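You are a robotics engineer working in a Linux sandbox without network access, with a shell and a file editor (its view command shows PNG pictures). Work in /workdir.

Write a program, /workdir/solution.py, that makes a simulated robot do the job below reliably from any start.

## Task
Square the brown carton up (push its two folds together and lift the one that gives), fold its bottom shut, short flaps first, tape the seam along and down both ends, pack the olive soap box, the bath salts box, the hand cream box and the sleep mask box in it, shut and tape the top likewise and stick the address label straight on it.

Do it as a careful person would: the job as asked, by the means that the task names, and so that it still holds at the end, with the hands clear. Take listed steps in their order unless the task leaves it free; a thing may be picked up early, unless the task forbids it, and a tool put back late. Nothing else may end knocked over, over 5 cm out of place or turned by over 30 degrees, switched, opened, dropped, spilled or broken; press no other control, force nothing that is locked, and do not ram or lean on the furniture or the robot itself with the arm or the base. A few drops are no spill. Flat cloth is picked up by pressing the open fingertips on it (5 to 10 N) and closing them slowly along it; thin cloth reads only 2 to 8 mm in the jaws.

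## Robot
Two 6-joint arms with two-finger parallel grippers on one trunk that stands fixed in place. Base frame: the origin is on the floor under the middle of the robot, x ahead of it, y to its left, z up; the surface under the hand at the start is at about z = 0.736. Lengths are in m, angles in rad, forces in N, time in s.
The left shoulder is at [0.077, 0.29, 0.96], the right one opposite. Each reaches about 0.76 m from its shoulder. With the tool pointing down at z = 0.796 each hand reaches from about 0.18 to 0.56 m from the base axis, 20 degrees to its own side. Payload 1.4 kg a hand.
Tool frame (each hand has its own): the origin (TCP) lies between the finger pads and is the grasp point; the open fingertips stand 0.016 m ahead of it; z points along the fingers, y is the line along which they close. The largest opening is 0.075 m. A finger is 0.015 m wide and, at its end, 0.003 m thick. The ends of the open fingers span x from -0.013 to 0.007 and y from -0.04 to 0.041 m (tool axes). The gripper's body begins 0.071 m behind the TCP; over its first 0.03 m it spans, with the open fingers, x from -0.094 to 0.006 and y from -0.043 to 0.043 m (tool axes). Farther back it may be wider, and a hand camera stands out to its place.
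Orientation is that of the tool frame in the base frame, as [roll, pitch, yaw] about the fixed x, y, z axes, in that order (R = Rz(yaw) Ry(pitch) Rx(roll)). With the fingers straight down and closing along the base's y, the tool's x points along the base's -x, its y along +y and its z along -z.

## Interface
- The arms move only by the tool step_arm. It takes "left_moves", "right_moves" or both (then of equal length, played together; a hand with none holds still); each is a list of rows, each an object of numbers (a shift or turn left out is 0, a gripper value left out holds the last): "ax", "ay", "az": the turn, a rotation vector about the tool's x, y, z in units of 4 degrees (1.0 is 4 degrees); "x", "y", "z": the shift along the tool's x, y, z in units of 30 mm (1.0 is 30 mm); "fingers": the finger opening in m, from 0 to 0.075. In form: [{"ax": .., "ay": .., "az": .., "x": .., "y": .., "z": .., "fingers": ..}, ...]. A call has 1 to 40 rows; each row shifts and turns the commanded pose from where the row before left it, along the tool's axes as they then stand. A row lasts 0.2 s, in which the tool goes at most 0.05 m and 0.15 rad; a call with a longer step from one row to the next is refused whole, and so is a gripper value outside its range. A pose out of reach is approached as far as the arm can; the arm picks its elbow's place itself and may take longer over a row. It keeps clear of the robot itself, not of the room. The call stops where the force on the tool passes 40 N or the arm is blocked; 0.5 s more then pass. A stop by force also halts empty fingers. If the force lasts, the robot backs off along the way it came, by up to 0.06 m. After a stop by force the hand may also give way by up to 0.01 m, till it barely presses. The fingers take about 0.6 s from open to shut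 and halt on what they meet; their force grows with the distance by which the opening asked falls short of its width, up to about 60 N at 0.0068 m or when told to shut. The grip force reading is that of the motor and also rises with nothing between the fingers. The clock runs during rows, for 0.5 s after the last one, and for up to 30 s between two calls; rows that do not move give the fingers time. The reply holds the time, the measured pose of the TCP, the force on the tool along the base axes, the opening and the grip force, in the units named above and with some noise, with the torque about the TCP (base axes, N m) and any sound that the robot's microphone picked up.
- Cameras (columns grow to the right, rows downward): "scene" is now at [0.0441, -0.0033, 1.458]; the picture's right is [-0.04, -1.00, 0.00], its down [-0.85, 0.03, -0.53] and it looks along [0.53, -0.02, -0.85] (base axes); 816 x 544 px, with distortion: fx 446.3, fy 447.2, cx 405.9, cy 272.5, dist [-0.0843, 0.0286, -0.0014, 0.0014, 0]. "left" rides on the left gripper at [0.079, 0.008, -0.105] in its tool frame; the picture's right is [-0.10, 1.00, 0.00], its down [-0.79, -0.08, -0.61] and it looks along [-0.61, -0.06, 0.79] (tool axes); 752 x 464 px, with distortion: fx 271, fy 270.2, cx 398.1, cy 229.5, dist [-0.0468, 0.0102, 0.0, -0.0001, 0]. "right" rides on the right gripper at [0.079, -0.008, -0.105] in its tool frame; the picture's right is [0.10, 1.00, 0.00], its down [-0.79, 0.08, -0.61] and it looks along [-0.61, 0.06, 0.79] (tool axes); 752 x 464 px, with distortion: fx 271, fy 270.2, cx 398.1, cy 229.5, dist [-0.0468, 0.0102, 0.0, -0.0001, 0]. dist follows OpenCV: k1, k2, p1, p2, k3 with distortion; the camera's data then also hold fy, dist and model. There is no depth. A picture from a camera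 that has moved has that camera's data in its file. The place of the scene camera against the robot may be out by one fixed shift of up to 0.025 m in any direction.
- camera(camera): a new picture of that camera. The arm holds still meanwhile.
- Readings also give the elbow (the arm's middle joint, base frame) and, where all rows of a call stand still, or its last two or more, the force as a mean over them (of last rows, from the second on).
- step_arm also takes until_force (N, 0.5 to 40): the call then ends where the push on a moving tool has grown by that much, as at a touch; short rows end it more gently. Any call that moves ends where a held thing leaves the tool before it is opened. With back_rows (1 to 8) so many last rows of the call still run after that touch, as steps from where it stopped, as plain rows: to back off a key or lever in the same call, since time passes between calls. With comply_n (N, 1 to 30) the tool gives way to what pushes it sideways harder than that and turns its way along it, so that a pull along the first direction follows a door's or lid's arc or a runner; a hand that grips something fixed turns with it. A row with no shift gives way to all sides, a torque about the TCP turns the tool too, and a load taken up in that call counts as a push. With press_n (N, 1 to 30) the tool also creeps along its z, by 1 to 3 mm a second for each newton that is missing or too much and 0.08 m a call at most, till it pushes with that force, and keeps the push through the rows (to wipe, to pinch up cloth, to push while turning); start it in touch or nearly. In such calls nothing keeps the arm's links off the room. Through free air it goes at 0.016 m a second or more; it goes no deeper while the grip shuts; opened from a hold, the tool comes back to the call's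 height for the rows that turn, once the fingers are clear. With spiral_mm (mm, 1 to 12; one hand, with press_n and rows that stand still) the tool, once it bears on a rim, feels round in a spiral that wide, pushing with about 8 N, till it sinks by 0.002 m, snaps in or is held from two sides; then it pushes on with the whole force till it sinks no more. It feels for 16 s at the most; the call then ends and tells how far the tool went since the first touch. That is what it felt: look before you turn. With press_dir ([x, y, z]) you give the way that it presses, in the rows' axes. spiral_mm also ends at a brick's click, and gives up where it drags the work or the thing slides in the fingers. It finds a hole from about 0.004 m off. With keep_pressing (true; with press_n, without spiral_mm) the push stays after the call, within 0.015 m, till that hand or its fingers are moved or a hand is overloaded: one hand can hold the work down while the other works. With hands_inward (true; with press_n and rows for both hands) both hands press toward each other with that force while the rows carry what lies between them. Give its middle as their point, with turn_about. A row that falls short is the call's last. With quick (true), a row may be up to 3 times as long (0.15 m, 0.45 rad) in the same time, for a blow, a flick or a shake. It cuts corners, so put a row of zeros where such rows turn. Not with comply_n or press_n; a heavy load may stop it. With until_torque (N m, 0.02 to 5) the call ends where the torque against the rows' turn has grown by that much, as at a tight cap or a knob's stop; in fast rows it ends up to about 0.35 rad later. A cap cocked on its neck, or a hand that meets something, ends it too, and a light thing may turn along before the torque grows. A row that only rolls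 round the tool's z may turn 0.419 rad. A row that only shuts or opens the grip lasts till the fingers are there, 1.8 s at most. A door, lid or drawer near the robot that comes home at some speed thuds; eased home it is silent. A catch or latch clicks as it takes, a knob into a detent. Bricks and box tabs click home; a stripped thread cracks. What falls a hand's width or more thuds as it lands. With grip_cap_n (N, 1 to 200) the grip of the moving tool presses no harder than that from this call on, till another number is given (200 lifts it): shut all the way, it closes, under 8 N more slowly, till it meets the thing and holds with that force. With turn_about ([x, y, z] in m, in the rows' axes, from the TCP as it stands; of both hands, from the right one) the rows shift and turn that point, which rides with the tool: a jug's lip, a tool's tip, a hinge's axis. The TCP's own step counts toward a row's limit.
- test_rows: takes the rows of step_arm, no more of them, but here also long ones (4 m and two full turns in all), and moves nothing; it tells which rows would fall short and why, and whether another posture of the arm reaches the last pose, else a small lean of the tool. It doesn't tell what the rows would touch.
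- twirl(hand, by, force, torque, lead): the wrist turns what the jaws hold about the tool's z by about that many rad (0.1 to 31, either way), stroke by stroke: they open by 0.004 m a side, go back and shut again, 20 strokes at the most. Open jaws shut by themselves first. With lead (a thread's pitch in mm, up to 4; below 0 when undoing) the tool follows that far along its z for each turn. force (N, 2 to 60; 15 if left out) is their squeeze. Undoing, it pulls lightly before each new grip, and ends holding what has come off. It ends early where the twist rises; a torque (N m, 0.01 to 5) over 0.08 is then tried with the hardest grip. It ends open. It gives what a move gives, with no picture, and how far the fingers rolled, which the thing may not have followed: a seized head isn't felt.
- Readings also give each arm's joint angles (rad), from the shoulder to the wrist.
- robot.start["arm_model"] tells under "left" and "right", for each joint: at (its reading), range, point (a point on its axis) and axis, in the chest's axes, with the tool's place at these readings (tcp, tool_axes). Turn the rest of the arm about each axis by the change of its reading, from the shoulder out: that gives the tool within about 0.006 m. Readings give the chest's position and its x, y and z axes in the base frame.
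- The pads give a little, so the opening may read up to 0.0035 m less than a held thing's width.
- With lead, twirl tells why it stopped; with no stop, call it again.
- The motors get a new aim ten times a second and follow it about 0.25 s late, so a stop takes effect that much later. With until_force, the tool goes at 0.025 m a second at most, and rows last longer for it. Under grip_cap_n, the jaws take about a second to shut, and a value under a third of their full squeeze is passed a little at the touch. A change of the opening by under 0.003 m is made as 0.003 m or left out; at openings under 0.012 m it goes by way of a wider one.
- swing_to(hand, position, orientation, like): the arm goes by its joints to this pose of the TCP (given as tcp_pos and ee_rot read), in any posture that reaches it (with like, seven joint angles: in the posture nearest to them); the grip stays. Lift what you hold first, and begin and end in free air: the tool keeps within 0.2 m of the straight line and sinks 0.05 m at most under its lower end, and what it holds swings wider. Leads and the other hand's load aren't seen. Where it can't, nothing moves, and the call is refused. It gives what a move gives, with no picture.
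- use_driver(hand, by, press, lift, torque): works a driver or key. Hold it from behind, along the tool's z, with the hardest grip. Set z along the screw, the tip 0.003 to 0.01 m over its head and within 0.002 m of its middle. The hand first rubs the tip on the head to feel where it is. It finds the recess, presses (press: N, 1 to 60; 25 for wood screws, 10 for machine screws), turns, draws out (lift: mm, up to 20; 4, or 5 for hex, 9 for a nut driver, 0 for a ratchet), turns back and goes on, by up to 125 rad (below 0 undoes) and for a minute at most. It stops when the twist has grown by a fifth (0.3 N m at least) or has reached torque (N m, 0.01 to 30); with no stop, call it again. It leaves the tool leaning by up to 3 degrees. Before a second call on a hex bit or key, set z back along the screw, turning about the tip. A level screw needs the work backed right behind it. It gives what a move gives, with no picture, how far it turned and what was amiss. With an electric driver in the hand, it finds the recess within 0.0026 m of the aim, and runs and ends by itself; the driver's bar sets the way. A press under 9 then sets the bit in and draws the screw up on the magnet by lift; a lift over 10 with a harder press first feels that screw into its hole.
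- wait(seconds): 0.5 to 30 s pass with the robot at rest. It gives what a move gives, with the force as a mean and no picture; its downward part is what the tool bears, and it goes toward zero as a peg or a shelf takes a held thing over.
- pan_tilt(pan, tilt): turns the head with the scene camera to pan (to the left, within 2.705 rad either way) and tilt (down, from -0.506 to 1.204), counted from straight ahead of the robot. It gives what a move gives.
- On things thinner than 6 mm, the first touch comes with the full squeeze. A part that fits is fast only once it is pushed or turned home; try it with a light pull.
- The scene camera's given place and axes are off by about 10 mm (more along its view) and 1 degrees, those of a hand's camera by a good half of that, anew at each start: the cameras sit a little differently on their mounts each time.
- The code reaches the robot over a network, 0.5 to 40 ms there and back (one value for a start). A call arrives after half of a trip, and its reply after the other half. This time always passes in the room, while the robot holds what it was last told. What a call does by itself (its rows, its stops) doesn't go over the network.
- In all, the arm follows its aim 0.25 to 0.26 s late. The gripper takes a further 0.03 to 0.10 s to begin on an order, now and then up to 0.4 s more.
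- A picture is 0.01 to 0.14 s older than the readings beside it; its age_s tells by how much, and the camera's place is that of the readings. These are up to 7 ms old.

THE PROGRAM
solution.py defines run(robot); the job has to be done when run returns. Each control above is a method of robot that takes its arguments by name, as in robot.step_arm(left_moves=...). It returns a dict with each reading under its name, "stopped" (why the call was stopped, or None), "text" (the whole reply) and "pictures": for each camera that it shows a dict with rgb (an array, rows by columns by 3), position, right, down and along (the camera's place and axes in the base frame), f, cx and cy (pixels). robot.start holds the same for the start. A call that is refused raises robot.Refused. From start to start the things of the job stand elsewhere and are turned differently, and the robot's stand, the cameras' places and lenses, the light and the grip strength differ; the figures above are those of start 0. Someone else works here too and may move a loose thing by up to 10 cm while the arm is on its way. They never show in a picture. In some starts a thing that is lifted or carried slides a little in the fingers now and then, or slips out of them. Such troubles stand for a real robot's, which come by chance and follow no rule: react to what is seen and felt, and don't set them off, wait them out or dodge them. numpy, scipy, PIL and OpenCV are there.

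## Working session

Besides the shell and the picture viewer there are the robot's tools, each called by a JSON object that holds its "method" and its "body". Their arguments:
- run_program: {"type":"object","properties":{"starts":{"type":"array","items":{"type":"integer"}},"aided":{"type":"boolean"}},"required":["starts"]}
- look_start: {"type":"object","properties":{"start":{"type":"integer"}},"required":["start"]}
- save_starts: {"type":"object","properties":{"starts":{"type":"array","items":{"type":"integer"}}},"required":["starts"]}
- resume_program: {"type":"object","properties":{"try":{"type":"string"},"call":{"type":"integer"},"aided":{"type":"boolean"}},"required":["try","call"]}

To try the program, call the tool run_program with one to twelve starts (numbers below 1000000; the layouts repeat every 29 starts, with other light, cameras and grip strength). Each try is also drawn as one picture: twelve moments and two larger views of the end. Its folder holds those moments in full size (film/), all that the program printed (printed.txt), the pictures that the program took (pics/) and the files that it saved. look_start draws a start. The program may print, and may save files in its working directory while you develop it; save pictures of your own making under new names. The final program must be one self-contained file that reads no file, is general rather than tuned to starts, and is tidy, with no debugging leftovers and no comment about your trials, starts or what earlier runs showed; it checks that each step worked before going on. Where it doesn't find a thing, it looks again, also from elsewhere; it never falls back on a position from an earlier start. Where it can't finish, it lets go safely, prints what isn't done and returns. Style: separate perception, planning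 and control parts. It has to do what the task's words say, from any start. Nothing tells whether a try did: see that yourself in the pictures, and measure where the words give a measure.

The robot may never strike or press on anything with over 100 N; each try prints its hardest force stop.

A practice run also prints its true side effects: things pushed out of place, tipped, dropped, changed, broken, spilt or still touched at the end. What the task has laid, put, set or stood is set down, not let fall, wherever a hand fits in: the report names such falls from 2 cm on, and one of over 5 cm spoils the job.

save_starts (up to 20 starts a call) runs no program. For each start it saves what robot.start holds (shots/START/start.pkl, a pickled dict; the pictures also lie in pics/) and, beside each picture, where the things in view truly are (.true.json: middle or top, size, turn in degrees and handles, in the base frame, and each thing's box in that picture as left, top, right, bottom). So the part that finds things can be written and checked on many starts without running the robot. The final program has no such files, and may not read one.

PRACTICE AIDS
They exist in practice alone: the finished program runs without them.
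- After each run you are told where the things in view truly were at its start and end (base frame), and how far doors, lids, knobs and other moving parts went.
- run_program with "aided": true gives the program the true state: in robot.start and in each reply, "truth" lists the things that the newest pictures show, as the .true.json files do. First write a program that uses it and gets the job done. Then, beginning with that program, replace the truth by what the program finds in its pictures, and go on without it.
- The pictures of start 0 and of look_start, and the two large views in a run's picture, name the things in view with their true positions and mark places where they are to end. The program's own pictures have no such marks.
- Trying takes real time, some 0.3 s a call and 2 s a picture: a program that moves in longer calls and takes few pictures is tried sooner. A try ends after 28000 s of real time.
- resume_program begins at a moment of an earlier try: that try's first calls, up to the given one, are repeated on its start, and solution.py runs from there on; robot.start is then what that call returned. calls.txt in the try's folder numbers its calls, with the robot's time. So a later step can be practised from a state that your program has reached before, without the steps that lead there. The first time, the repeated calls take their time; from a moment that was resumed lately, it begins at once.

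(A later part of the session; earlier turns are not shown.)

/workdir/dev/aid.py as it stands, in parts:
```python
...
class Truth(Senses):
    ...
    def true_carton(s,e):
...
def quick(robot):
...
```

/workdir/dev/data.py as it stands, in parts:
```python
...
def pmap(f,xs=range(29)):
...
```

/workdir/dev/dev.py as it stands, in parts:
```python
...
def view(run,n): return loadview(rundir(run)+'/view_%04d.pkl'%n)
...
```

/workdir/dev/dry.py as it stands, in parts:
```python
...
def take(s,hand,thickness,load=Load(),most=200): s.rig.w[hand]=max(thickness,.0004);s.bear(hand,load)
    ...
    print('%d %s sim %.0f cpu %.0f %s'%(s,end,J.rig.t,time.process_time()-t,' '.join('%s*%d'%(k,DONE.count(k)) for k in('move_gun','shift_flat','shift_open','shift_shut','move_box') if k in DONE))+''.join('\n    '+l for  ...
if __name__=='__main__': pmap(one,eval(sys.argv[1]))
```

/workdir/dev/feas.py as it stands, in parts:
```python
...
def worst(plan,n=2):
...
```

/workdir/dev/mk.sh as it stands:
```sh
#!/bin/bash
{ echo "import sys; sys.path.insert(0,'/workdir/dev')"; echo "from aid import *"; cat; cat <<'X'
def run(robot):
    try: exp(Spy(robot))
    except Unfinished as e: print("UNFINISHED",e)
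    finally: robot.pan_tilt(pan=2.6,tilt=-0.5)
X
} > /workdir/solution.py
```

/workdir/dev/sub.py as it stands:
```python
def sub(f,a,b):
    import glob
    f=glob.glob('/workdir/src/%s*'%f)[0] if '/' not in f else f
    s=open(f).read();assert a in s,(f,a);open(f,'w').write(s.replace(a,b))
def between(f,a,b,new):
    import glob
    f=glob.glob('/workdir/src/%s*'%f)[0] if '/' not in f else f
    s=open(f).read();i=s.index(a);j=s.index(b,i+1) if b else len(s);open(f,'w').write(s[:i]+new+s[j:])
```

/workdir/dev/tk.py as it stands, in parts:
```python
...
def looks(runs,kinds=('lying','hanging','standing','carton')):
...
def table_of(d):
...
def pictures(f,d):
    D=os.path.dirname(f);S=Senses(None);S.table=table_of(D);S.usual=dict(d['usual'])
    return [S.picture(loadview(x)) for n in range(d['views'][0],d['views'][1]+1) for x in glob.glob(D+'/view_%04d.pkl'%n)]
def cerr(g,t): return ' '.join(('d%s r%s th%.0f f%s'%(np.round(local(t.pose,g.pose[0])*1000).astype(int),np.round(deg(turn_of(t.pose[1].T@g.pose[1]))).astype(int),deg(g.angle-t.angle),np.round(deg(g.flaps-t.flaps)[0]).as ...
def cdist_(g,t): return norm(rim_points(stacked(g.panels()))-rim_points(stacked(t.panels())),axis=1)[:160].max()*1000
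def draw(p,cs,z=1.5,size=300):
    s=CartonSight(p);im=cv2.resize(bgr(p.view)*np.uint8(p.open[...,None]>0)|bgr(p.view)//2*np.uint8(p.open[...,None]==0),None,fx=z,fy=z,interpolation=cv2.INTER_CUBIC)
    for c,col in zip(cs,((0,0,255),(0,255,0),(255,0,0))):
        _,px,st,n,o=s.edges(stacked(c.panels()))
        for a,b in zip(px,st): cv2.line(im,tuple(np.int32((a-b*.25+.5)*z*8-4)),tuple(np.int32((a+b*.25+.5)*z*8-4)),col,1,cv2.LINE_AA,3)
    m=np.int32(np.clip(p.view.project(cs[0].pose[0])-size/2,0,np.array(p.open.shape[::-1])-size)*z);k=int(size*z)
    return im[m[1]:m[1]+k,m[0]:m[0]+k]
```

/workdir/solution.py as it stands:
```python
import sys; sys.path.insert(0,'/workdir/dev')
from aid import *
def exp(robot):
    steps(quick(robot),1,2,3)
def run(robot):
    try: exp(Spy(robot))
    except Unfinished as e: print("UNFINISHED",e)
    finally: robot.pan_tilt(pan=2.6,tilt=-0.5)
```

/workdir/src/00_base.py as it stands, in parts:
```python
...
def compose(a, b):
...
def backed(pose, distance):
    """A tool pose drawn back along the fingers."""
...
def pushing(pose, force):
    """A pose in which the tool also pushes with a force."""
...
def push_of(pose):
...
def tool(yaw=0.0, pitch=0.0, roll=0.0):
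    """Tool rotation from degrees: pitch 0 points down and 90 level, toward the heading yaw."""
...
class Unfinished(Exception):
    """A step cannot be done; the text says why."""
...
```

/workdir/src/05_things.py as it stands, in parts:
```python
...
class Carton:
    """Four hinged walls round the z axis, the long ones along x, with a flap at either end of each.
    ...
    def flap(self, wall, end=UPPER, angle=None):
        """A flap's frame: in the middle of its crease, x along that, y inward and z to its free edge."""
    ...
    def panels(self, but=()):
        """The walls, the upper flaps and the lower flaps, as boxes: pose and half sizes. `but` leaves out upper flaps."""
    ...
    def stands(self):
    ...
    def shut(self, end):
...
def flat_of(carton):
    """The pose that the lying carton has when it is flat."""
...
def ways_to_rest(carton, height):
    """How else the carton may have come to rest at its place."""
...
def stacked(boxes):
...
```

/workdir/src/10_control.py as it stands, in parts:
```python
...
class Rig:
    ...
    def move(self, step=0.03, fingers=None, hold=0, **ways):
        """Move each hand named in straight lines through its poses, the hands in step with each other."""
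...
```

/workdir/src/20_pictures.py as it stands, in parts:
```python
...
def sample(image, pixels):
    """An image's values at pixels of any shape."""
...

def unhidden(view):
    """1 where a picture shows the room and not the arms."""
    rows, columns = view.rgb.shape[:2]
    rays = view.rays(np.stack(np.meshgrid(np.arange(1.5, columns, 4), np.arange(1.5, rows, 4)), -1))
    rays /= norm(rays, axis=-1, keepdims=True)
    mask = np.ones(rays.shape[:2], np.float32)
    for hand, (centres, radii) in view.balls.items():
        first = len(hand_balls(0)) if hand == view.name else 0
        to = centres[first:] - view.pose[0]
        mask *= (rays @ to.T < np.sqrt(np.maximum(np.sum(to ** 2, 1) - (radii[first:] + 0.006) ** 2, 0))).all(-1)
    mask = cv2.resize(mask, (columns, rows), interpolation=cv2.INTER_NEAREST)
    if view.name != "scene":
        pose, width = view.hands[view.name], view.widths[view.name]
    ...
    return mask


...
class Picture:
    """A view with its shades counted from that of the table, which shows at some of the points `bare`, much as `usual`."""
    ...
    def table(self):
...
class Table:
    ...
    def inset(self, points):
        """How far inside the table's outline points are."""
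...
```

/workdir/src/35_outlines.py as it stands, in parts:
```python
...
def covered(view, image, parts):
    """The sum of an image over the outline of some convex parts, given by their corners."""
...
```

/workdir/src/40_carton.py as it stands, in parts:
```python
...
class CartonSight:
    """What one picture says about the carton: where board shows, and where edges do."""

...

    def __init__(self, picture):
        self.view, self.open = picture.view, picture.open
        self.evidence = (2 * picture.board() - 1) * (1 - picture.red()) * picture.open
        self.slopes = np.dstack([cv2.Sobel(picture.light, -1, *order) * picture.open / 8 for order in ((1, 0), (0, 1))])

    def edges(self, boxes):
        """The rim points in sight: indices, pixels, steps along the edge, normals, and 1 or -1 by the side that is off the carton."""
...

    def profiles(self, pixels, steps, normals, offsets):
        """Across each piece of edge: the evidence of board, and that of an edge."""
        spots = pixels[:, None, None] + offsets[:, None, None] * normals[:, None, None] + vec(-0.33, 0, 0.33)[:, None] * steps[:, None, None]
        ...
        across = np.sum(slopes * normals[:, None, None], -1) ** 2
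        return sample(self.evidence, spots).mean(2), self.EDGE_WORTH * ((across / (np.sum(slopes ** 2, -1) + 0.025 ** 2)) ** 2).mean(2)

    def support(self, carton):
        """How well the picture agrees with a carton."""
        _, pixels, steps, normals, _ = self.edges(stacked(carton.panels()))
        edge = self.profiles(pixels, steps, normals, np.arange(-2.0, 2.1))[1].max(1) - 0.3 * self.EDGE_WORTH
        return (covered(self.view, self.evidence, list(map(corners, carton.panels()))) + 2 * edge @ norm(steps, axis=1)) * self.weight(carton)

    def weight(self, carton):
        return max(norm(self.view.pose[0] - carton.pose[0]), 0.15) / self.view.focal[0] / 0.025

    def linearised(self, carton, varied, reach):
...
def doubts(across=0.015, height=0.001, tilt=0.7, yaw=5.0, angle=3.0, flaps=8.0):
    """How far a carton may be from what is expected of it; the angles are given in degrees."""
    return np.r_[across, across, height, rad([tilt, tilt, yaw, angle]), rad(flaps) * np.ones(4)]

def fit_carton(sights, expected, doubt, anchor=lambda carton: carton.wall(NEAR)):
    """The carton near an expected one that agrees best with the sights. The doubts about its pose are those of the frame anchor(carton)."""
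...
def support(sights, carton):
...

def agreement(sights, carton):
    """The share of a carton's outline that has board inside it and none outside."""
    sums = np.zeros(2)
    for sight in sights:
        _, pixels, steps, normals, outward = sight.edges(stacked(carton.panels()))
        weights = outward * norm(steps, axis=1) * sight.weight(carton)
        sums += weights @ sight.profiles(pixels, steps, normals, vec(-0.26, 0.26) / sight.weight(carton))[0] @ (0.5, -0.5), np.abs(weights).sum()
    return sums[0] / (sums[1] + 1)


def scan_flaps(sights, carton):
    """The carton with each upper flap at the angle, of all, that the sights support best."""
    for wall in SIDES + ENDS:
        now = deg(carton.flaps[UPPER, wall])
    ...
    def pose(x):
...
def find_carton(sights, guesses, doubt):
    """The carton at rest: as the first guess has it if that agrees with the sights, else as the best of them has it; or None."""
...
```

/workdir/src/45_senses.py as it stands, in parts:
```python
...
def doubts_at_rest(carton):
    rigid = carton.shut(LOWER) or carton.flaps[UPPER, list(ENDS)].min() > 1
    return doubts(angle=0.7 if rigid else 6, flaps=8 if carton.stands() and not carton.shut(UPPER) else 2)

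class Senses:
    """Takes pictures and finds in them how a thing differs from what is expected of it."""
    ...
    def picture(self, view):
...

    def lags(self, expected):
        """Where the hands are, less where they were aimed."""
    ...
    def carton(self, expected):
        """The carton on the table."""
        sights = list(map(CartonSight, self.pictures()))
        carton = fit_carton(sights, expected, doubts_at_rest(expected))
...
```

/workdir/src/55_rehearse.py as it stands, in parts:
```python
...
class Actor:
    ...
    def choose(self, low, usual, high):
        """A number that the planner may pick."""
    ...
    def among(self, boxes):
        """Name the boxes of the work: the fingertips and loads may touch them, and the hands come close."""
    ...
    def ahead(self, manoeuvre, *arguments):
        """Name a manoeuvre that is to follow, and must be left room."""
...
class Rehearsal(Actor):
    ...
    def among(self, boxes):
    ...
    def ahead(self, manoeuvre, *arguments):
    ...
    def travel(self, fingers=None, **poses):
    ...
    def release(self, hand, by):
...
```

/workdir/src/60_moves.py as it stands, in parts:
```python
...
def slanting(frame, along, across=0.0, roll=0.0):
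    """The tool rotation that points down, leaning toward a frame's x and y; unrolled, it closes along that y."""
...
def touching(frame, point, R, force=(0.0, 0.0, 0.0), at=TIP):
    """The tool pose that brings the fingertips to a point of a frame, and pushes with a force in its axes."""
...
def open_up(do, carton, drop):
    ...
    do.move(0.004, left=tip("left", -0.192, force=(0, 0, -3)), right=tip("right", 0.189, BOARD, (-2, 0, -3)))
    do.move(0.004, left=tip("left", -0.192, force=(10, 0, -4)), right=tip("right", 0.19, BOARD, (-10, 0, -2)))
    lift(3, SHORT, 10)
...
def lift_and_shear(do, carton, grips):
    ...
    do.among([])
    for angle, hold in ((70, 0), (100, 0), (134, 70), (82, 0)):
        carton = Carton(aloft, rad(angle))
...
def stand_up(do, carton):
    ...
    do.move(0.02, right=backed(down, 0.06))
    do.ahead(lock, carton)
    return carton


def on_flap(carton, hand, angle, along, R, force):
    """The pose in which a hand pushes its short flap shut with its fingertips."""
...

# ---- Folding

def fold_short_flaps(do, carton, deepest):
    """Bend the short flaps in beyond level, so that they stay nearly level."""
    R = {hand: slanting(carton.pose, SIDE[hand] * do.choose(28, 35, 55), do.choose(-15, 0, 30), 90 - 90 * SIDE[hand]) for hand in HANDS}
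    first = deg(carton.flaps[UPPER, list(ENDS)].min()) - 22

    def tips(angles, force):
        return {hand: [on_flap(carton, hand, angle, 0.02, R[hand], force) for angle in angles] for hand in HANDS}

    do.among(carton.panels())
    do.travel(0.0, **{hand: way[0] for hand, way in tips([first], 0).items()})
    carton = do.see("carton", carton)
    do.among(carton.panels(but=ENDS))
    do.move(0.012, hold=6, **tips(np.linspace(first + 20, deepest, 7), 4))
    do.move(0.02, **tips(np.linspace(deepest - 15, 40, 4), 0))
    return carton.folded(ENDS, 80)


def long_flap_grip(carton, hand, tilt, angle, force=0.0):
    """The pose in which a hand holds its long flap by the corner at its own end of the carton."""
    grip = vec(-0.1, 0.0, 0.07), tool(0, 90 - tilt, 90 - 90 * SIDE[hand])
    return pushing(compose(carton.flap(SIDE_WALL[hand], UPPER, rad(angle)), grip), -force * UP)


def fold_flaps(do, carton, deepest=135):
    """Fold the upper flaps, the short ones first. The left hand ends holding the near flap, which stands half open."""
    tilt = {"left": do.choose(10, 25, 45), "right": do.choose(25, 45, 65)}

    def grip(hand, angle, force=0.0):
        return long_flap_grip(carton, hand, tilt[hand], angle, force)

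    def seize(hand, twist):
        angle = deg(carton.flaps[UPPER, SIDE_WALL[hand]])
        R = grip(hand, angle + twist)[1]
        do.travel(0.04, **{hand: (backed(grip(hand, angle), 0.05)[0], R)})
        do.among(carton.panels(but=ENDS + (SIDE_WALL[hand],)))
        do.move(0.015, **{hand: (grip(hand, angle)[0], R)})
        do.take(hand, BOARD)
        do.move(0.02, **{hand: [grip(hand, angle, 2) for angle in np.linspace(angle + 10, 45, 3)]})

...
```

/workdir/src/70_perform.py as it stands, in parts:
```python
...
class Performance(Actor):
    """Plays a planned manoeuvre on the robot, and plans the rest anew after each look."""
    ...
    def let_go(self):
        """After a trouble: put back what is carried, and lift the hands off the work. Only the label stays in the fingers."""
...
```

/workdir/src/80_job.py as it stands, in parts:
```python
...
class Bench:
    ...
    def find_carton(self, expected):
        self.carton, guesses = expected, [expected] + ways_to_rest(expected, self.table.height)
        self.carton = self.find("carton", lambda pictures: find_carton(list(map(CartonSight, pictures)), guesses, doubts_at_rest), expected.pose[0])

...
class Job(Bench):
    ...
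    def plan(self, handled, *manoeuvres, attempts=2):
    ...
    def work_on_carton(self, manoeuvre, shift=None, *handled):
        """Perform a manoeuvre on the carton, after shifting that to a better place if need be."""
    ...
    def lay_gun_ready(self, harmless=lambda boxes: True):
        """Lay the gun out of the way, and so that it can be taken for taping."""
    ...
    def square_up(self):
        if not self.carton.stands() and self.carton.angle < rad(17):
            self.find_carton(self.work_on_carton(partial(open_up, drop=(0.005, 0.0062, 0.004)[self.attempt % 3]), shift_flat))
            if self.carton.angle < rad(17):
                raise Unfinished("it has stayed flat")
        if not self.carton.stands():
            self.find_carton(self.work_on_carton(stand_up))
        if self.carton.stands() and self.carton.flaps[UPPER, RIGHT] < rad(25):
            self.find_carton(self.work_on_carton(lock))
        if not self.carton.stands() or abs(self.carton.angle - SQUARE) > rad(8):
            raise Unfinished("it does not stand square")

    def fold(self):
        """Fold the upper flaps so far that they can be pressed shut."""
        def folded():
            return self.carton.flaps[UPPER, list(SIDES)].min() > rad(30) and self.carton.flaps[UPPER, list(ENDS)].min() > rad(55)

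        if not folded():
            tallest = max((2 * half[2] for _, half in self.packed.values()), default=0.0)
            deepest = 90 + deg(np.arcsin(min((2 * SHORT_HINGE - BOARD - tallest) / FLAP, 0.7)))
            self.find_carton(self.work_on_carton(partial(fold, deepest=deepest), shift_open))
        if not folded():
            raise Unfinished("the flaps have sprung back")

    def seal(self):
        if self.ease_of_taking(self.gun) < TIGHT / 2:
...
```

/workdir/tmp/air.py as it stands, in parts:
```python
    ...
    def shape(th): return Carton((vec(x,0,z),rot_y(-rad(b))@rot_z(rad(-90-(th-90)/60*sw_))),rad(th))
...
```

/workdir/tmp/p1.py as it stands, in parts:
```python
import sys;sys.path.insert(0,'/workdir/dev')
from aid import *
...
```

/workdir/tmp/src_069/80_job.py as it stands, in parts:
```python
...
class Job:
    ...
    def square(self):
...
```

```bash
cd /workdir && cat > tmp/e.py <<'E'
import sys;sys.path.insert(0,'/workdir/dev')
from sub import *
sub('60','(134, 70)','(134, 10)')
sub('60','    do.ahead(lock, carton)\n','    do.ahead(tuck, carton, DEEPEST)\n')
sub('60','(10, 0, -4)), right=tip("right", 0.19, BOARD, (-10, 0, -2)))','(10, 0, -4)), right=tip("right", 0.19, BOARD, (-10, 0, -4.5)))')
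between('60','def on_flap','def draw','''# ---- Folding

DEEPEST = 135       # a flap that is bent in so far stays nearly level


def on_flap(carton, hand, angle, along, R, force):
    """The pose in which a hand pushes its short flap shut with its fingertips."""
    return touching(carton.flap(END_WALL[hand], UPPER, rad(angle)), (along, -BOARD / 2, 0.055), R, force * Y)


def bearing(pose, other):
    """A hand's pose in which it holds the carton against the push of the other one."""
    return pushing(pose, -push_of(other) * (1, 1, 0))


def tuck(do, carton, deepest):
    """Hold the right flap and bend the left one in between the long ones, which also keeps the carton square."""
    grip = vec(do.choose(-0.03, 0.0, 0.02), 0.0, FLAP - 0.022), tool(0, do.choose(-30, 0, 35))
    leans, across = (do.choose(25, 32, 50), 24), (do.choose(0, 25, 40), do.choose(0, 20, 40))
    along, deepest = do.choose(0.0, 0.015, 0.035), min(deepest, 120)

    def tip(angle, force):
        R = slanting(carton.pose, *(np.interp(angle, (70, 120), ends) for ends in (leans, across)), -90)
        return on_flap(carton, "left", angle, along, R, force)

    do.among(carton.panels())
    do.travel(0.04, right=backed(compose(carton.flap(RIGHT), grip), 0.055))
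    do.travel(0.0, left=tip(deg(carton.flaps[UPPER, LEFT]) - 30, 0))
    carton = do.see("carton", carton)
    do.among(carton.panels(but=ENDS))
    do.move(0.015, right=compose(carton.flap(RIGHT), grip))
    do.take("right", BOARD)
    first = deg(carton.flaps[UPPER, LEFT])
    do.move(0.01, left=tip(first, 0))
    for angles, force in (([first + 5], 1), ([first + 25], 3), (np.linspace(first + 40, deepest, 5), 4)):
        held, tips = compose(carton.flap(RIGHT), grip), [tip(angle, force) for angle in angles]
        do.move(0.008, hold=len(tips), left=tips, right=[bearing(held, pose) for pose in tips])
        carton = Carton(carton.pose, SQUARE, carton.flaps)
        do.among(carton.panels(but=ENDS))
    do.move(0.015, left=[tip(angle, 0) for angle in (95, 70, 40)], right=held)
    do.release("right", 0.03)
    do.move(0.02, right=backed(held, 0.055))
    do.ahead(fold_flaps, carton.folded([LEFT], 70), DEEPEST)
    return carton.folded([LEFT], 70)


def long_flap_grip(carton, hand, tilt, angle, force=0.0):
    """The pose in which a hand holds its long flap by the corner at its own end of the carton."""
    grip = vec(-0.1, 0.0, 0.07), tool(0, 90 - tilt, 90 - 90 * SIDE[hand])
    return pushing(compose(carton.flap(SIDE_WALL[hand], UPPER, rad(angle)), grip), -force * UP)


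def fold_flaps(do, carton, deepest):
    """Fold the right flap and then the long ones. The left hand ends holding the near flap, which stands half open."""
    tilt = {"left": do.choose(10, 25, 45), "right": do.choose(25, 45, 65)}
    first = deg(carton.flaps[UPPER])

    def grip(hand, angle=None, force=0.0):
        return long_flap_grip(carton, hand, tilt[hand], deg(carton.flaps[UPPER, SIDE_WALL[hand]]) if angle is None else angle, force)

    def approach(hand, twist):
        R = grip(hand, deg(carton.flaps[UPPER, SIDE_WALL[hand]]) + twist)[1]
        do.among(carton.panels())
        do.travel(0.04, **{hand: (backed(grip(hand), 0.05)[0], R)})
        return R

    def seize(hand, R):
        do.among(carton.panels(but=ENDS + (SIDE_WALL[hand],)))
        do.move(0.015, **{hand: (grip(hand)[0], R)})
        do.take(hand, BOARD)

    def bend(hand):
        do.move(0.02, **{hand: [grip(hand, angle, 2) for angle in np.linspace(first[SIDE_WALL[hand]] + 10, 45, 3)]})

    R = approach("left", do.choose(-5, 0, 5))
    carton = do.see("carton", carton)
    seize("left", R)
    if first[RIGHT] < 60:
        R = slanting(carton.pose, -do.choose(28, 35, 55), do.choose(-15, 0, 30), 180)
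        tip = partial(on_flap, carton, "right", along=do.choose(-0.03, -0.02, 0.02), R=R)
        do.among(carton.panels(but=[NEAR]))
        do.travel(0.0, right=tip(first[RIGHT] - 22, force=0))
        do.among(carton.panels(but=ENDS + (NEAR,)))
        tips = [tip(first[RIGHT], force=0)] + [tip(angle, force=4) for angle in np.linspace(first[RIGHT] + 22, deepest, 6)]
        do.move(0.01, hold=6, right=tips, left=[bearing(grip("left"), pose) for pose in tips])
        do.move(0.02, right=[tip(angle, force=0) for angle in np.linspace(deepest - 15, 40, 4)], left=grip("left"))
        carton = carton.folded([RIGHT], 78)
    if first[NEAR] < 25:
        press = partial(touching, R=slanting(carton.pose, -do.choose(22, 30, 38), do.choose(-10, 0, 25)))
        do.among(carton.panels())
        do.travel(0.0, right=press(carton.pose, (-0.05, 0.03, SHORT_HINGE + 0.05)))
        do.among(carton.panels(but=ENDS + (NEAR,)))
        do.move(0.012, right=press(carton.pose, (-0.05, 0.03, SHORT_HINGE - 0.02), force=-3 * UP))
        bend("left")
        do.move(0.02, right=press(carton.pose, (-0.02, 0.035, SHORT_HINGE + 0.1)))
    carton = carton.folded([NEAR], 45)
    R = approach("right", do.choose(0, 15, 25))
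    carton = do.see("carton", carton)
    seize("right", R)
    bend("right")
    do.among([])
    do.move(0.02, hold=8, **{hand: [grip(hand, angle, 3) for angle in (62, 80)] for hand in HANDS})
    do.move(0.02, **{hand: [grip(hand, angle) for angle in (62, 42)] for hand in HANDS})
    do.release("right", 0.03)
    do.move(0.02, right=backed(grip("right", 42), 0.06))
    return carton.folded(SIDES, 42), tilt["left"]


''')
between('80','''        if self.carton.stands() and self.carton.flaps[UPPER, RIGHT] < rad(25):''','    def seal','''        if not self.carton.stands():
            raise Unfinished("it does not stand")

    def fold(self):
        """Fold the upper flaps so far that they can be pressed shut."""
        def folded(walls, degrees):
            return self.carton.flaps[UPPER, list(walls)].min() > rad(degrees) and abs(self.carton.angle - SQUARE) < rad(8)

        tallest = max((2 * half[2] for _, half in self.packed.values()), default=0.0)
        deepest = min(90 + deg(np.arcsin(min((2 * SHORT_HINGE - BOARD - tallest) / FLAP, 1.0))), DEEPEST)
        for manoeuvre, walls, degrees in ((tuck, [LEFT], 50), (fold, range(4), 28)):
            if not folded(walls, degrees):
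                self.find_carton(self.work_on_carton(partial(manoeuvre, deepest=deepest), shift_open))
            if not folded(walls, degrees):
                raise Unfinished("the flaps have sprung back")

''')
sub('80','(0.005, 0.0062, 0.004)','(0.0068, 0.0076, 0.006)')
sub('45','carton.flaps[UPPER, list(ENDS)].min() > 1','carton.flaps[UPPER, LEFT] > 0.9')
sub('45','angle=0.7 if rigid','angle=1.2 if rigid')
sub('40','''        edge = self.profiles(pixels, steps, normals, np.arange(-2.0, 2.1))[1].max(1) - 0.3 * self.EDGE_WORTH
        return (covered(self.view, self.evidence, list(map(corners, carton.panels()))) + 2 * edge @ norm(steps, axis=1)) * self.weight(carton)
''','''        edge = self.profiles(pixels, steps, normals, np.arange(-2.0, 2.1))[1].max(1) - 0.3 * self.EDGE_WORTH
        lengths, offsets = norm(steps, axis=1), pixels - pixels[:, None]
        overlaps = np.clip((lengths + lengths[:, None]) / 2 - norm(offsets, axis=2), 0, np.minimum(lengths, lengths[:, None]))
        lengths *= lengths / np.sum(overlaps * (np.abs(np.sum(offsets * normals[:, None], 2)) < 4) * (normals @ normals.T) ** 4, 1)
        return (covered(self.view, self.evidence, list(map(corners, carton.panels()))) + 2 * edge @ lengths) * self.weight(carton)
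''')
sub('40','"""How well the picture agrees with a carton."""','"""How well the picture agrees with a carton. Edges that fall on each other count once."""')
between('40','def agreement','def scan_flaps','''def agreement(sights, carton):
    """The share of a carton's outline that has board inside it, and an edge or something else outside."""
    sums = np.zeros(2)
    for sight in sights:
        _, pixels, steps, normals, outward = sight.edges(stacked(carton.panels()))
        board, edge = sight.profiles(pixels, steps, normals * outward[:, None], np.linspace(-0.26, 0.26, 7) / sight.weight(carton))
        ends = np.maximum(1 - board[:, -1], 2 * edge[:, 2:-2].max(1) / sight.EDGE_WORTH) * np.maximum(board[:, 0], 0) / 2
        weights = np.abs(outward) * norm(steps, axis=1) * sight.weight(carton)
        sums += weights @ ends, weights.sum()
    return sums[0] / (sums[1] + 1)


''')
E
python3 tmp/e.py
cat > tmp/t1.py <<'E'
import sys;sys.path.insert(0,'/workdir/dev')
from tk import *
def one(a):
    f,d=a
    P=pictures(f,d)[:3];S=[CartonSight(p) for p in P];e,t=d['expected'],d['true'];t0=time.process_time()
    if d['sense']=='hanging': g=fit_carton(S,e,doubts(0.006, 0.006, 6, 6, 10, (1, 1, 1, 6)),lambda c:c.flap(LEFT))
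    elif d.get('find'): g=find_carton(S,[e]+ways_to_rest(e,table_of(os.path.dirname(f)).height),doubts_at_rest)
    else: g=fit_carton(S,e,doubts_at_rest(e))
    return '%s %s %.0f>%s/%.2f'%(f.split('start')[-1][:-4].replace('/sense_0',' '),d['sense'][0]+'f'*d.get('find',0),cdist_(e,t),'%.0f %.2f'%(cdist_(g,t),agreement(S,g)) if g else None,agreement(S,t))
if __name__=='__main__': print(' | '.join(pmap(one,looks(sys.argv[1:]))))
E
python3 tmp/t1.py 070; python3 dev/dry.py "[14,5]" 1 2 -v
```

```text
1 029 c 0>4 0.91/0.92 | 1 043 cf 30>10 0.94/0.73 | 1 070 c 10>4 0.93/0.91 | 1 086 cf 30>10 0.91/0.72 | 1 125 c 10>3 0.90/0.89 | 14 012 c 1>3 0.92/0.92 | 14 034 cf 7>5 0.89/0.89 | 14 040 c 4>4 0.82/0.78 | 14 050 h 53>15 0.77/0.39 | 14 072 cf 41>5 0.75/0.76 | 14 079 c 5>4 0.87/0.84 | 14 084 c 4>3 0.89/0.86 | 14 106 cf 68>76 0.66/0.76 | 14 130 c 73>53 0.86/0.89 | 14 135 c 119>69 0.76/0.83 | 14 143 cf 117>52 0.67/0.70 | 14 178 c 52>9 0.81/0.80 | 14 192 cf 52>90 0.71/0.76 | 14 199 c 90>94 0.91/0.90 | 14 204 c 101>60 0.85/0.90 | 14 212 cf 96>60 0.73/0.74 | 14 255 c 60>63 0.88/0.88 | 14 260 c 105>109 0.82/0.82 | 5 010 c 1>6 0.91/0.89 | 5 027 cf 29>11 0.82/0.62 | 5 051 c 10>4 0.92/0.90 | 5 074 cf 7>10 0.82/0.59 | 5 080 c 7>3 0.73/0.70 | 5 090 h 49>15 0.73/0.42 | 5 113 cf 55>13 0.78/0.52 | 5 119 c 13>3 0.90/0.89 | 5 124 c 3>4 0.88/0.88 | 5 148 cf 78>8 0.72/0.59 | 5 170 c 8>5 0.88/0.81 | 5 175 c 225>201 0.20/0.76 | 5 198 cf 229>None/0.58 | 5 215 cf 228>None/0.64
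14 ok sim 309 cpu 11 move_gun*1
    open_up(0.41 -0.20 -92) 10 lift_and_shear:139 l.things [2s]
    stand_up(0.39 -0.15 -90) 10 lift_and_shear:139 l.things [4s]
    move_gun(0.46 -0.57 40) 12 lay_gun:343 r.things [1s]
    tuck(0.39 -0.15 -90) 12 fold_flaps:286 r.work [1s]
    fold(0.42 -0.18 -53) 9 run_tape:413 r.work [2s]
    tape(0.42 -0.18 -53) 6 take_gun:335 r.things [1s]
5 ok sim 311 cpu 12 move_gun*1
    open_up(0.51 -0.12 -82) 8 lift:89 l.things [2s]
    stand_up(0.43 -0.17 -93) 11 fold_flaps:295 l.J5 [4s]
    move_gun(0.43 -0.58 35) 11 lay_gun:343 r.things [1s]
    tuck(0.43 -0.17 -93) 10 fold_flaps:295 l.J5 [1s]
    fold(0.49 -0.21 -52) 9 run_tape:413 r.work [3s]
    tape(0.49 -0.21 -52) 6 run_tape:418 arms [0s]
```

```bash
cd /workdir && cat > tmp/t2.py <<'E'
import sys;sys.path.insert(0,'/workdir/dev')
from tk import *
f,d=[x for x in looks([sys.argv[1]]) if sys.argv[2]+'.pkl' in x[0]][0]
P=pictures(f,d)[:3];S=[CartonSight(p) for p in P];e,t=d['expected'],d['true']
h=find_carton(S,[e]+ways_to_rest(e,table_of(os.path.dirname(f)).height),doubts_at_rest) if d['find'] else d['got'] or e;print(cerr(h,t),agreement(S,h),support(S,h),support(S,t));g=fit_carton(S,t,doubts_at_rest(t));print(cerr(g,t),support(S,g))
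for w in map(int,sys.argv[3:]):
  for s in S: print([round(s.support(h.folded([w],a))) for a in range(-21,92,7)])
out(np.hstack([draw(p,[h,t],1.6,260) for p in P]))
E
python3 tmp/t2.py 070_start14 192 3
```

```text
d[-1 -1 1] r[0 1 0] th-1 f[3 2 -1 -67] 0.7089512630680757 5267.934503838196 5015.114694790085
d[-1 -1 0] r[0 1 0] th0 f[2 2 0 -62] 5244.229964162505
[1304, 1342, 1377, 1380, 1373, 1386, 1384, 1387, 1388, 1390, 1408, 1419, 1417, 1418, 1418, 1416, 1413]
[1735, 1750, 1787, 1801, 1784, 1770, 1769, 1770, 1769, 1770, 1771, 1780, 1809, 1808, 1771, 1768, 1758]
[2085, 2087, 2085, 2077, 2052, 2029, 2002, 1952, 1914, 1873, 1848, 1816, 1776, 1790, 1770, 1777, 1780]
```

View /workdir/tmp/m0.png

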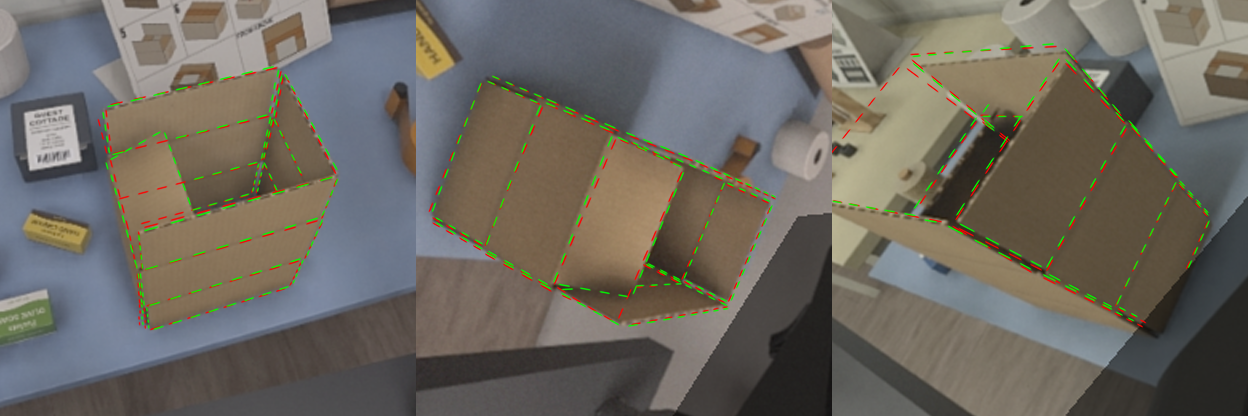

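```bash
cd /workdir && cat > tmp/e.py <<'E'
import sys;sys.path.insert(0,'/workdir/dev')
from sub import *
sub('40','''    def __init__(self, picture):
        self.view, self.open = picture.view, picture.open
        self.evidence = (2 * picture.board() - 1) * (1 - picture.red()) * picture.open
''','''    def __init__(self, picture, table):
        self.view, self.open = picture.view, picture.open
        self.board = (2 * picture.board() - 1) * (1 - picture.red()) * picture.open
        rays = coarse_rays(self.view)
        backed_by_table = table.inset(self.view.pose[0] + rays * (table.height - self.view.pose[0][2]) / np.minimum(rays[..., 2:], -1e-6)) > 0
        self.evidence = np.minimum(self.board, 0.15 + 0.85 * cv2.resize(np.float32(backed_by_table), self.open.shape[::-1]))
''')
sub('40','where board shows, and where edges do."""','where board shows, and where edges do. Off the table, brown says little."""')
sub('40','def profiles(self, pixels, steps, normals, offsets):','def profiles(self, image, pixels, steps, normals, offsets):')
sub('40','the evidence of board, and that of an edge.','the values of an image, and the evidence of an edge.')
sub('40','sample(self.evidence, spots)','sample(image, spots)')
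sub('40','self.profiles(pixels','self.profiles(self.evidence, pixels')
sub('40','sight.profiles(pixels','sight.profiles(sight.board, pixels')
sub('40','+ 2 * edge @ lengths','+ 3 * edge @ lengths')
sub('20','''def unhidden(view):''','''def coarse_rays(view):
    """The rays through every fourth pixel of a picture."""
    rows, columns = view.rgb.shape[:2]
    rays = view.rays(np.stack(np.meshgrid(np.arange(1.5, columns, 4), np.arange(1.5, rows, 4)), -1))
    return rays / norm(rays, axis=-1, keepdims=True)


def unhidden(view):''')
between('20','''    rows, columns = view.rgb.shape[:2]
    rays = view.rays(np.stack(np.meshgrid(np.arange(1.5, columns, 4), np.arange(1.5, rows, 4)), -1))
    rays /=''','    mask = np.ones','    rays = coarse_rays(view)\n')
sub('20','cv2.resize(mask, (columns, rows),','cv2.resize(mask, view.rgb.shape[1::-1],')
sub('45','list(map(CartonSight, self.pictures()))','self.sights(self.pictures())')
sub('45','    def lags','''    def sights(self, pictures):
        return [CartonSight(picture, self.table) for picture in pictures]

    def lags''')
sub('80','list(map(CartonSight, pictures))','self.senses.sights(pictures)')
for f in('/workdir/tmp/t1.py','/workdir/tmp/t2.py','/workdir/dev/tk.py'): sub(f,'CartonSight(p)','CartonSight(p,p.tb)')
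sub('/workdir/dev/tk.py',"    return [S.picture(","    Picture.tb=S.table\n    return [S.picture(")
E
python3 tmp/e.py;python3 tmp/t1.py 070
```

```text
1 029 c 0>4 0.91/0.92 | 1 043 cf 30>10 0.94/0.73 | 1 070 c 10>4 0.93/0.91 | 1 086 cf 30>10 0.91/0.72 | 1 125 c 10>3 0.90/0.89 | 14 012 c 1>3 0.92/0.92 | 14 034 cf 7>5 0.88/0.89 | 14 040 c 4>4 0.82/0.78 | 14 050 h 53>14 0.79/0.39 | 14 072 cf 41>5 0.77/0.76 | 14 079 c 5>4 0.87/0.84 | 14 084 c 4>3 0.89/0.86 | 14 106 cf 68>4 0.76/0.76 | 14 130 c 73>51 0.87/0.89 | 14 135 c 119>89 0.75/0.83 | 14 143 cf 117>8 0.82/0.70 | 14 178 c 52>8 0.81/0.80 | 14 192 cf 52>5 0.79/0.76 | 14 199 c 90>93 0.91/0.90 | 14 204 c 101>94 0.83/0.90 | 14 212 cf 96>8 0.79/0.74 | 14 255 c 60>53 0.89/0.88 | 14 260 c 105>109 0.84/0.82 | 5 010 c 1>6 0.91/0.89 | 5 027 cf 29>10 0.82/0.62 | 5 051 c 10>4 0.92/0.90 | 5 074 cf 7>10 0.82/0.59 | 5 080 c 7>3 0.72/0.70 | 5 090 h 49>16 0.73/0.42 | 5 113 cf 55>14 0.79/0.52 | 5 119 c 13>4 0.90/0.89 | 5 124 c 3>4 0.89/0.88 | 5 148 cf 78>8 0.70/0.59 | 5 170 c 8>5 0.88/0.81 | 5 175 c 225>179 0.15/0.76 | 5 198 cf 229>None/0.58 | 5 215 cf 228>None/0.64
```

```bash
cd /workdir && dev/mk.sh <<'E'
def exp(robot):
    J=quick(robot)
    if os.getcwd().endswith('start14'): return steps(J,1,2,2)
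    st=dict(k=0,th=0);lags=Senses.lags
    def fake(s,e):
        st['k']+=1;r=lags(s,e)
        if st['k']==3: st['th']=deg(true_carton(robot.now).angle);r['right']=r['right']+flat_of(J.carton)[1][:,0]
        return r
    Senses.lags=fake
    if os.getcwd().endswith('start1'): J.lay_gun_ready()
    for drop,across in ((.0068,20),(.0068,3),(.008,20),(.008,3),(.006,3),(.0068,12)):
        st.update(k=0,th=0);p=J.plan(['carton'],partial(open_up,carton=J.carton,drop=drop));p.chosen[(-10,0,35,2)]=across;p.improve=lambda *a:0;do=Performance(J.rig,J.senses,p);n=robot.n
        try: p.manoeuvre(do)
        except Unfinished as e: print(e);do.let_go()
        print('#',n,drop,across,'th %.0f'%st['th'],worst(p));J.find_carton(J.carton)
E
```

```text
(no output)
```

{"method": "run_program", "body": {"starts": [14,1,5], "aided": true}}

```text
start 14: the program ran to its end; ended at 405 s after 265 calls; force stops 0; side effects: none; picture: runs/071_start14/film.png
truly, at the start (base frame, m): brown carton middle [0.415, -0.135, 0.743], turned -92.0 degrees; olive soap box middle [0.365, 0.076, 0.757], turned 79.0 degrees; brown carton inside top [0.371, -0.133, 0.824], turned -92.0 degrees; bath salts box middle [0.437, 0.221, 0.763], turned 77.0 degrees; hand cream box middle [0.474, 0.082, 0.757], turned 60.0 degrees; sleep mask box middle [0.337, 0.208, 0.755], turned 159.0 degrees; address label middle [0.608, 0.067, 0.816], turned -90.0 degrees; brown carton left bottom flap middle [0.329, -0.101, 0.749], turned to 0.0 degrees (shut 90.0, open 0.0); brown carton front bottom flap middle [0.324, -0.131, 0.743], turned to 0.0 degrees (shut 90.0, open 0.0); brown carton left wall middle [0.416, -0.104, 0.749], turned to 2.0 degrees (shut 90.0, open 0.0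); brown carton back bottom flap middle [0.318, -0.291, 0.752], turned to 0.0 degrees (shut 90.0, open 0.0); brown carton back wall middle [0.409, -0.294, 0.752], turned to 178.0 degrees (shut 90.0, open 0.0); brown carton left top flap middle [0.504, -0.108, 0.749], turned to 0.0 degrees (shut 90.0, open 0.0); twine spool middle [0.407, 0.32, 0.786], turned -87.0 degrees; brown carton front top flap middle [0.507, -0.138, 0.743], turned to 0.0 degrees (shut 90.0, open 0.0); brown carton back top flap middle [0.5, -0.298, 0.752], turned to 0.0 degrees (shut 90.0, open 0.0)
truly, at the end (base frame, m): brown carton middle [0.357, -0.233, 0.872], turned -52.0 degrees; brown carton inside top [0.421, -0.183, 0.917], turned -52.0 degrees; address label middle [0.608, 0.067, 0.816], turned -90.0 degrees; red tape gun middle [0.467, -0.58, 0.77], turned 37.0 degrees; brown carton left bottom flap middle [0.378, -0.127, 0.919], turned to 90.0 degrees (shut 90.0, open 0.0); brown carton left wall middle [0.353, -0.095, 0.872], turned to 89.8 degrees (shut 90.0, open 0.0); note pad middle [0.462, -0.748, 0.747], turned -95.0 degrees; brown carton front bottom flap middle [0.389, -0.208, 0.923], turned to 90.3 degrees (shut 90.0, open 0.0); brown carton back bottom flap middle [0.454, -0.158, 0.923], turned to 90.3 degrees (shut 90.0, open 0.0); brown carton back wall middle [0.486, -0.133, 0.872], turned to 90.2 degrees (shut 90.0, open 0.0); brown carton left top flap middle [0.352, -0.094, 0.785], turned to -0.6 degrees (shut 90.0, open 0.0); brown carton front top flap middle [0.357, -0.233, 0.781], turned to 0.6 degrees (shut 90.0, open 0.0); toilet roll middle [0.692, -0.744, 0.792], turned -57.0 degrees; label feeder middle [0.634, 0.067, 0.778], turned -90.0 degrees
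truly, parts that move: brown carton left bottom flap turns from 90 (shut) to 0 (open) degrees: 0 at the start, -42.2 to 126.5 on the way, 90 at the end; brown carton front bottom flap turns from 90 (shut) to 0 (open) degrees: 0 at the start, -0.2 to 90.3 on the way, 90.3 at the end; brown carton left wall turns from 90 (shut) to 0 (open) degrees: 2 at the start, 2 to 135 on the way, 89.8 at the end; brown carton back bottom flap turns from 90 (shut) to 0 (open) degrees: 0 at the start, -1.4 to 90.3 on the way, 90.3 at the end; brown carton back wall turns from 90 (shut) to 0 (open) degrees: 178 at the start, 45 to 178 on the way, 90.2 at the end; brown carton left top flap turns from 90 (shut) to 0 (open) degrees: 0 at the start, -0.6 to 0 on the way, -0.6 at the end; brown carton front top flap turns from 90 (shut) to 0 (open) degrees: 0 at the start, -0.2 to 1.7 on the way, 0.6 at the end; brown carton back top flap turns from 90 (shut) to 0 (open) degrees: 0 at the start, 0 to 1.3 on the way, 0.5 at the end
> #5 open_up (0.41 -0.20 -92) 
> #36 stand_up (0.39 -0.15 -90) 
== step 2 at call 74 t 131 cpu 9
> #74 move_gun (0.46 -0.57 40) 
> #91 tuck (0.36 -0.14 -79) 
> #113 fold (0.42 -0.18 -53) 
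> #151 tape (0.41 -0.18 -53) 
  #174 heard: rip
  #178 heard: rip
  #179 heard: rip
  #184 heard: rip
  #185 heard: rip, rip
  #186 heard: rip
  #188 heard: rip
  #192 heard: rip
  #193 heard: rip
  #195 heard: snap
#209 find carton d[4 2 -3] r[-1 -1 2] th90 up[77 92 85 91] lo[0 0 0 0] ERR d[2 -2 -4] r[-1 0 0] th0 up[-13 2 -6 1] lo[-1 -1 0 0] ag0.87
tape shares [0.08, 1.0, 1.0]
Trouble with shutting and taping the bottom: the tape does not hold all the way.
#215 find carton d[0 0 0] r[0 0 0] th90 up[77 93 84 91] lo[0 0 0 0] ERR d[2 -2 -5] r[-1 0 0] th0 up[-13 3 -7 1] lo[-1 -1 0 0] ag0.87
> #233 tape (0.42 -0.18 -52) 
Trouble with shutting and taping the bottom: the left hand has slipped or is caught.
== step end at call 264 t 402 cpu 25

start 1: the program ran to its end; ended at 261 s after 150 calls; force stops 0; side effects: none; picture: runs/071_start1/film.png
truly, at the start (base frame, m): brown carton middle [0.458, -0.155, 0.733], turned -73.0 degrees; olive soap box middle [0.402, 0.045, 0.746], turned -75.0 degrees; brown carton inside top [0.415, -0.168, 0.815], turned -73.0 degrees; bath salts box middle [0.312, 0.086, 0.75], turned -59.0 degrees; hand cream box middle [0.317, 0.202, 0.746], turned 105.0 degrees; sleep mask box middle [0.444, 0.127, 0.744], turned -176.0 degrees; address label middle [0.562, 0.077, 0.807], turned -121.0 degrees; brown carton left bottom flap middle [0.365, -0.152, 0.74], turned to 0.0 degrees (shut 90.0, open 0.0); brown carton front bottom flap middle [0.37, -0.182, 0.733], turned to 0.0 degrees (shut 90.0, open 0.0); brown carton left wall middle [0.449, -0.127, 0.74], turned to 2.0 degrees (shut 90.0, open 0.0); brown carton back bottom flap middle [0.417, -0.335, 0.743], turned to 0.0 degrees (shut 90.0, open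 0.0); twine spool middle [0.411, 0.301, 0.776], turned -89.0 degrees; brown carton back wall middle [0.504, -0.308, 0.743], turned to 178.0 degrees (shut 90.0, open 0.0); brown carton left top flap middle [0.533, -0.101, 0.74], turned to 0.0 degrees (shut 90.0, open 0.0); brown carton front top flap middle [0.545, -0.129, 0.733], turned to 0.0 degrees (shut 90.0, open 0.0); brown carton back top flap middle [0.591, -0.282, 0.743], turned to 0.0 degrees (shut 90.0, open 0.0)
truly, at the end (base frame, m): brown carton middle [0.444, -0.119, 0.733], turned -73.0 degrees; olive soap box middle [0.4, 0.048, 0.746], turned -78.0 degrees; brown carton inside top [0.401, -0.132, 0.815], turned -73.0 degrees; bath salts box middle [0.312, 0.086, 0.75], turned -59.0 degrees; hand cream box middle [0.317, 0.202, 0.746], turned 105.0 degrees; sleep mask box middle [0.444, 0.127, 0.744], turned -176.0 degrees; address label middle [0.562, 0.077, 0.807], turned -121.0 degrees; red tape gun middle [0.463, -0.573, 0.761], turned 40.0 degrees; brown carton right bottom flap middle [0.415, -0.326, 0.736], turned to 0.0 degrees (shut 90.0, open 0.0); brown carton back bottom flap middle [0.403, -0.299, 0.743], turned to 0.0 degrees (shut 90.0, open 0.0); brown carton right wall middle [0.499, -0.301, 0.736], turned to 2.1 degrees (shut 90.0, open 0.0); brown carton back wall middle [0.49, -0.272, 0.743], turned to 177.9 degrees (shut 90.0, open 0.0); note pad middle [0.414, -0.769, 0.738], turned -97.0 degrees
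truly, parts that move: brown carton left bottom flap turns from 90 (shut) to 0 (open) degrees: 0 at the start, 0 to 0 on the way, 0 at the end; brown carton front bottom flap turns from 90 (shut) to 0 (open) degrees: 0 at the start, 0 to 0 on the way, 0 at the end; brown carton left wall turns from 90 (shut) to 0 (open) degrees: 2 at the start, 2 to 26.7 on the way, 2.1 at the end; brown carton back bottom flap turns from 90 (shut) to 0 (open) degrees: 0 at the start, 0 to 0 on the way, 0 at the end; brown carton back wall turns from 90 (shut) to 0 (open) degrees: 178 at the start, 153.3 to 178 on the way, 177.9 at the end; brown carton left top flap turns from 90 (shut) to 0 (open) degrees: 0 at the start, -0.7 to 0 on the way, -0.7 at the end; brown carton front top flap turns from 90 (shut) to 0 (open) degrees: 0 at the start, 0 to 0.9 on the way, 0.9 at the end; brown carton back top flap turns from 90 (shut) to 0 (open) degrees: 0 at the start, 0 to 0 on the way, 0 at the end
> #5 move_gun (0.46 -0.57 40) 
# 22 0.0068 20 th 27 15 lift:89 l.things
the work has moved out of reach
# 50 0.0068 3 th 0 -25 open_up:121 r.reach, -20 lift:89 r.J4
# 67 0.008 20 th 27 -3 lift:89 l.things, -1 open_up:116 l.things
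the work has moved out of reach
# 94 0.008 3 th 0 -24 open_up:121 r.J4, -12 lift:89 l.things
the work has moved out of reach
# 111 0.006 3 th 0 -24 open_up:121 r.J4, -13 lift:89 l.things
the work has moved out of reach
# 128 0.0068 12 th 0 -12 lift:89 l.things, -8 open_up:122 l.things

start 5: the program ran to its end; ended at 256 s after 147 calls; force stops 0; side effects: none; picture: runs/071_start5/film.png
truly, at the start (base frame, m): brown carton middle [0.502, -0.065, 0.738], turned -82.0 degrees; olive soap box middle [0.446, 0.149, 0.752], turned 52.0 degrees; brown carton inside top [0.458, -0.072, 0.819], turned -82.0 degrees; bath salts box middle [0.442, 0.331, 0.757], turned -39.0 degrees; hand cream box middle [0.545, 0.127, 0.752], turned 59.0 degrees; sleep mask box middle [0.636, 0.297, 0.75], turned -110.0 degrees; address label middle [0.663, 0.133, 0.811], turned -83.0 degrees; brown carton left bottom flap middle [0.411, -0.048, 0.744], turned to 0.0 degrees (shut 90.0, open 0.0); brown carton front bottom flap middle [0.412, -0.078, 0.738], turned to 0.0 degrees (shut 90.0, open 0.0); brown carton left wall middle [0.498, -0.036, 0.744], turned to 2.0 degrees (shut 90.0, open 0.0); brown carton back bottom flap middle [0.434, -0.237, 0.747], turned to 0.0 degrees (shut 90.0, open 0.0); twine spool middle [0.547, 0.369, 0.783], turned -92.0 degrees; brown carton back wall middle [0.524, -0.224, 0.747], turned to 178.0 degrees (shut 90.0, open 0.0); brown carton left top flap middle [0.585, -0.024, 0.744], turned to 0.0 degrees (shut 90.0, open 0.0); brown carton front top flap middle [0.593, -0.053, 0.738], turned to 0.0 degrees (shut 90.0, open 0.0); brown carton back top flap middle [0.615, -0.211, 0.747], turned to 0.0 degrees (shut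 90.0, open 0.0)
truly, at the end (base frame, m): brown carton middle [0.499, 0.002, 0.738], turned -86.0 degrees; olive soap box middle [0.445, 0.155, 0.752], turned 49.0 degrees; brown carton inside top [0.455, -0.001, 0.819], turned -86.0 degrees; bath salts box middle [0.442, 0.331, 0.757], turned -39.0 degrees; hand cream box middle [0.546, 0.162, 0.752], turned 48.0 degrees; sleep mask box middle [0.636, 0.297, 0.75], turned -110.0 degrees; address label middle [0.663, 0.133, 0.811], turned -83.0 degrees; note pad middle [0.492, -0.699, 0.742], turned -100.0 degrees; red tape gun middle [0.641, -0.447, 0.765], turned -4.0 degrees
truly, parts that move: brown carton left bottom flap turns from 90 (shut) to 0 (open) degrees: 0 at the start, 0 to 0 on the way, 0 at the end; brown carton front bottom flap turns from 90 (shut) to 0 (open) degrees: 0 at the start, 0 to 0 on the way, -0 at the end; brown carton left wall turns from 90 (shut) to 0 (open) degrees: 2 at the start, 2 to 30.4 on the way, 3.4 at the end; brown carton back bottom flap turns from 90 (shut) to 0 (open) degrees: 0 at the start, 0 to 0 on the way, 0 at the end; brown carton back wall turns from 90 (shut) to 0 (open) degrees: 178 at the start, 149.6 to 178 on the way, 176.6 at the end; brown carton left top flap turns from 90 (shut) to 0 (open) degrees: 0 at the start, 0 to 0 on the way, 0 at the end; brown carton front top flap turns from 90 (shut) to 0 (open) degrees: 0 at the start, 0 to 0.3 on the way, 0.3 at the end; brown carton back top flap turns from 90 (shut) to 0 (open) degrees: 0 at the start, 0 to 0 on the way, 0 at the end
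# 5 0.0068 20 th 28 15 lift:89 l.things
the work has moved out of reach
# 30 0.0068 3 th 0 -18 open_up:121 r.J4
# 44 0.008 20 th 28 13 lift:89 l.things
# 68 0.008 3 th 29 7 lift:89 l.things
# 94 0.006 3 th 28 2 lift:89 l.things, 4 open_up:116 l.things
# 118 0.0068 12 th 30 3 lift:89 l.things
```

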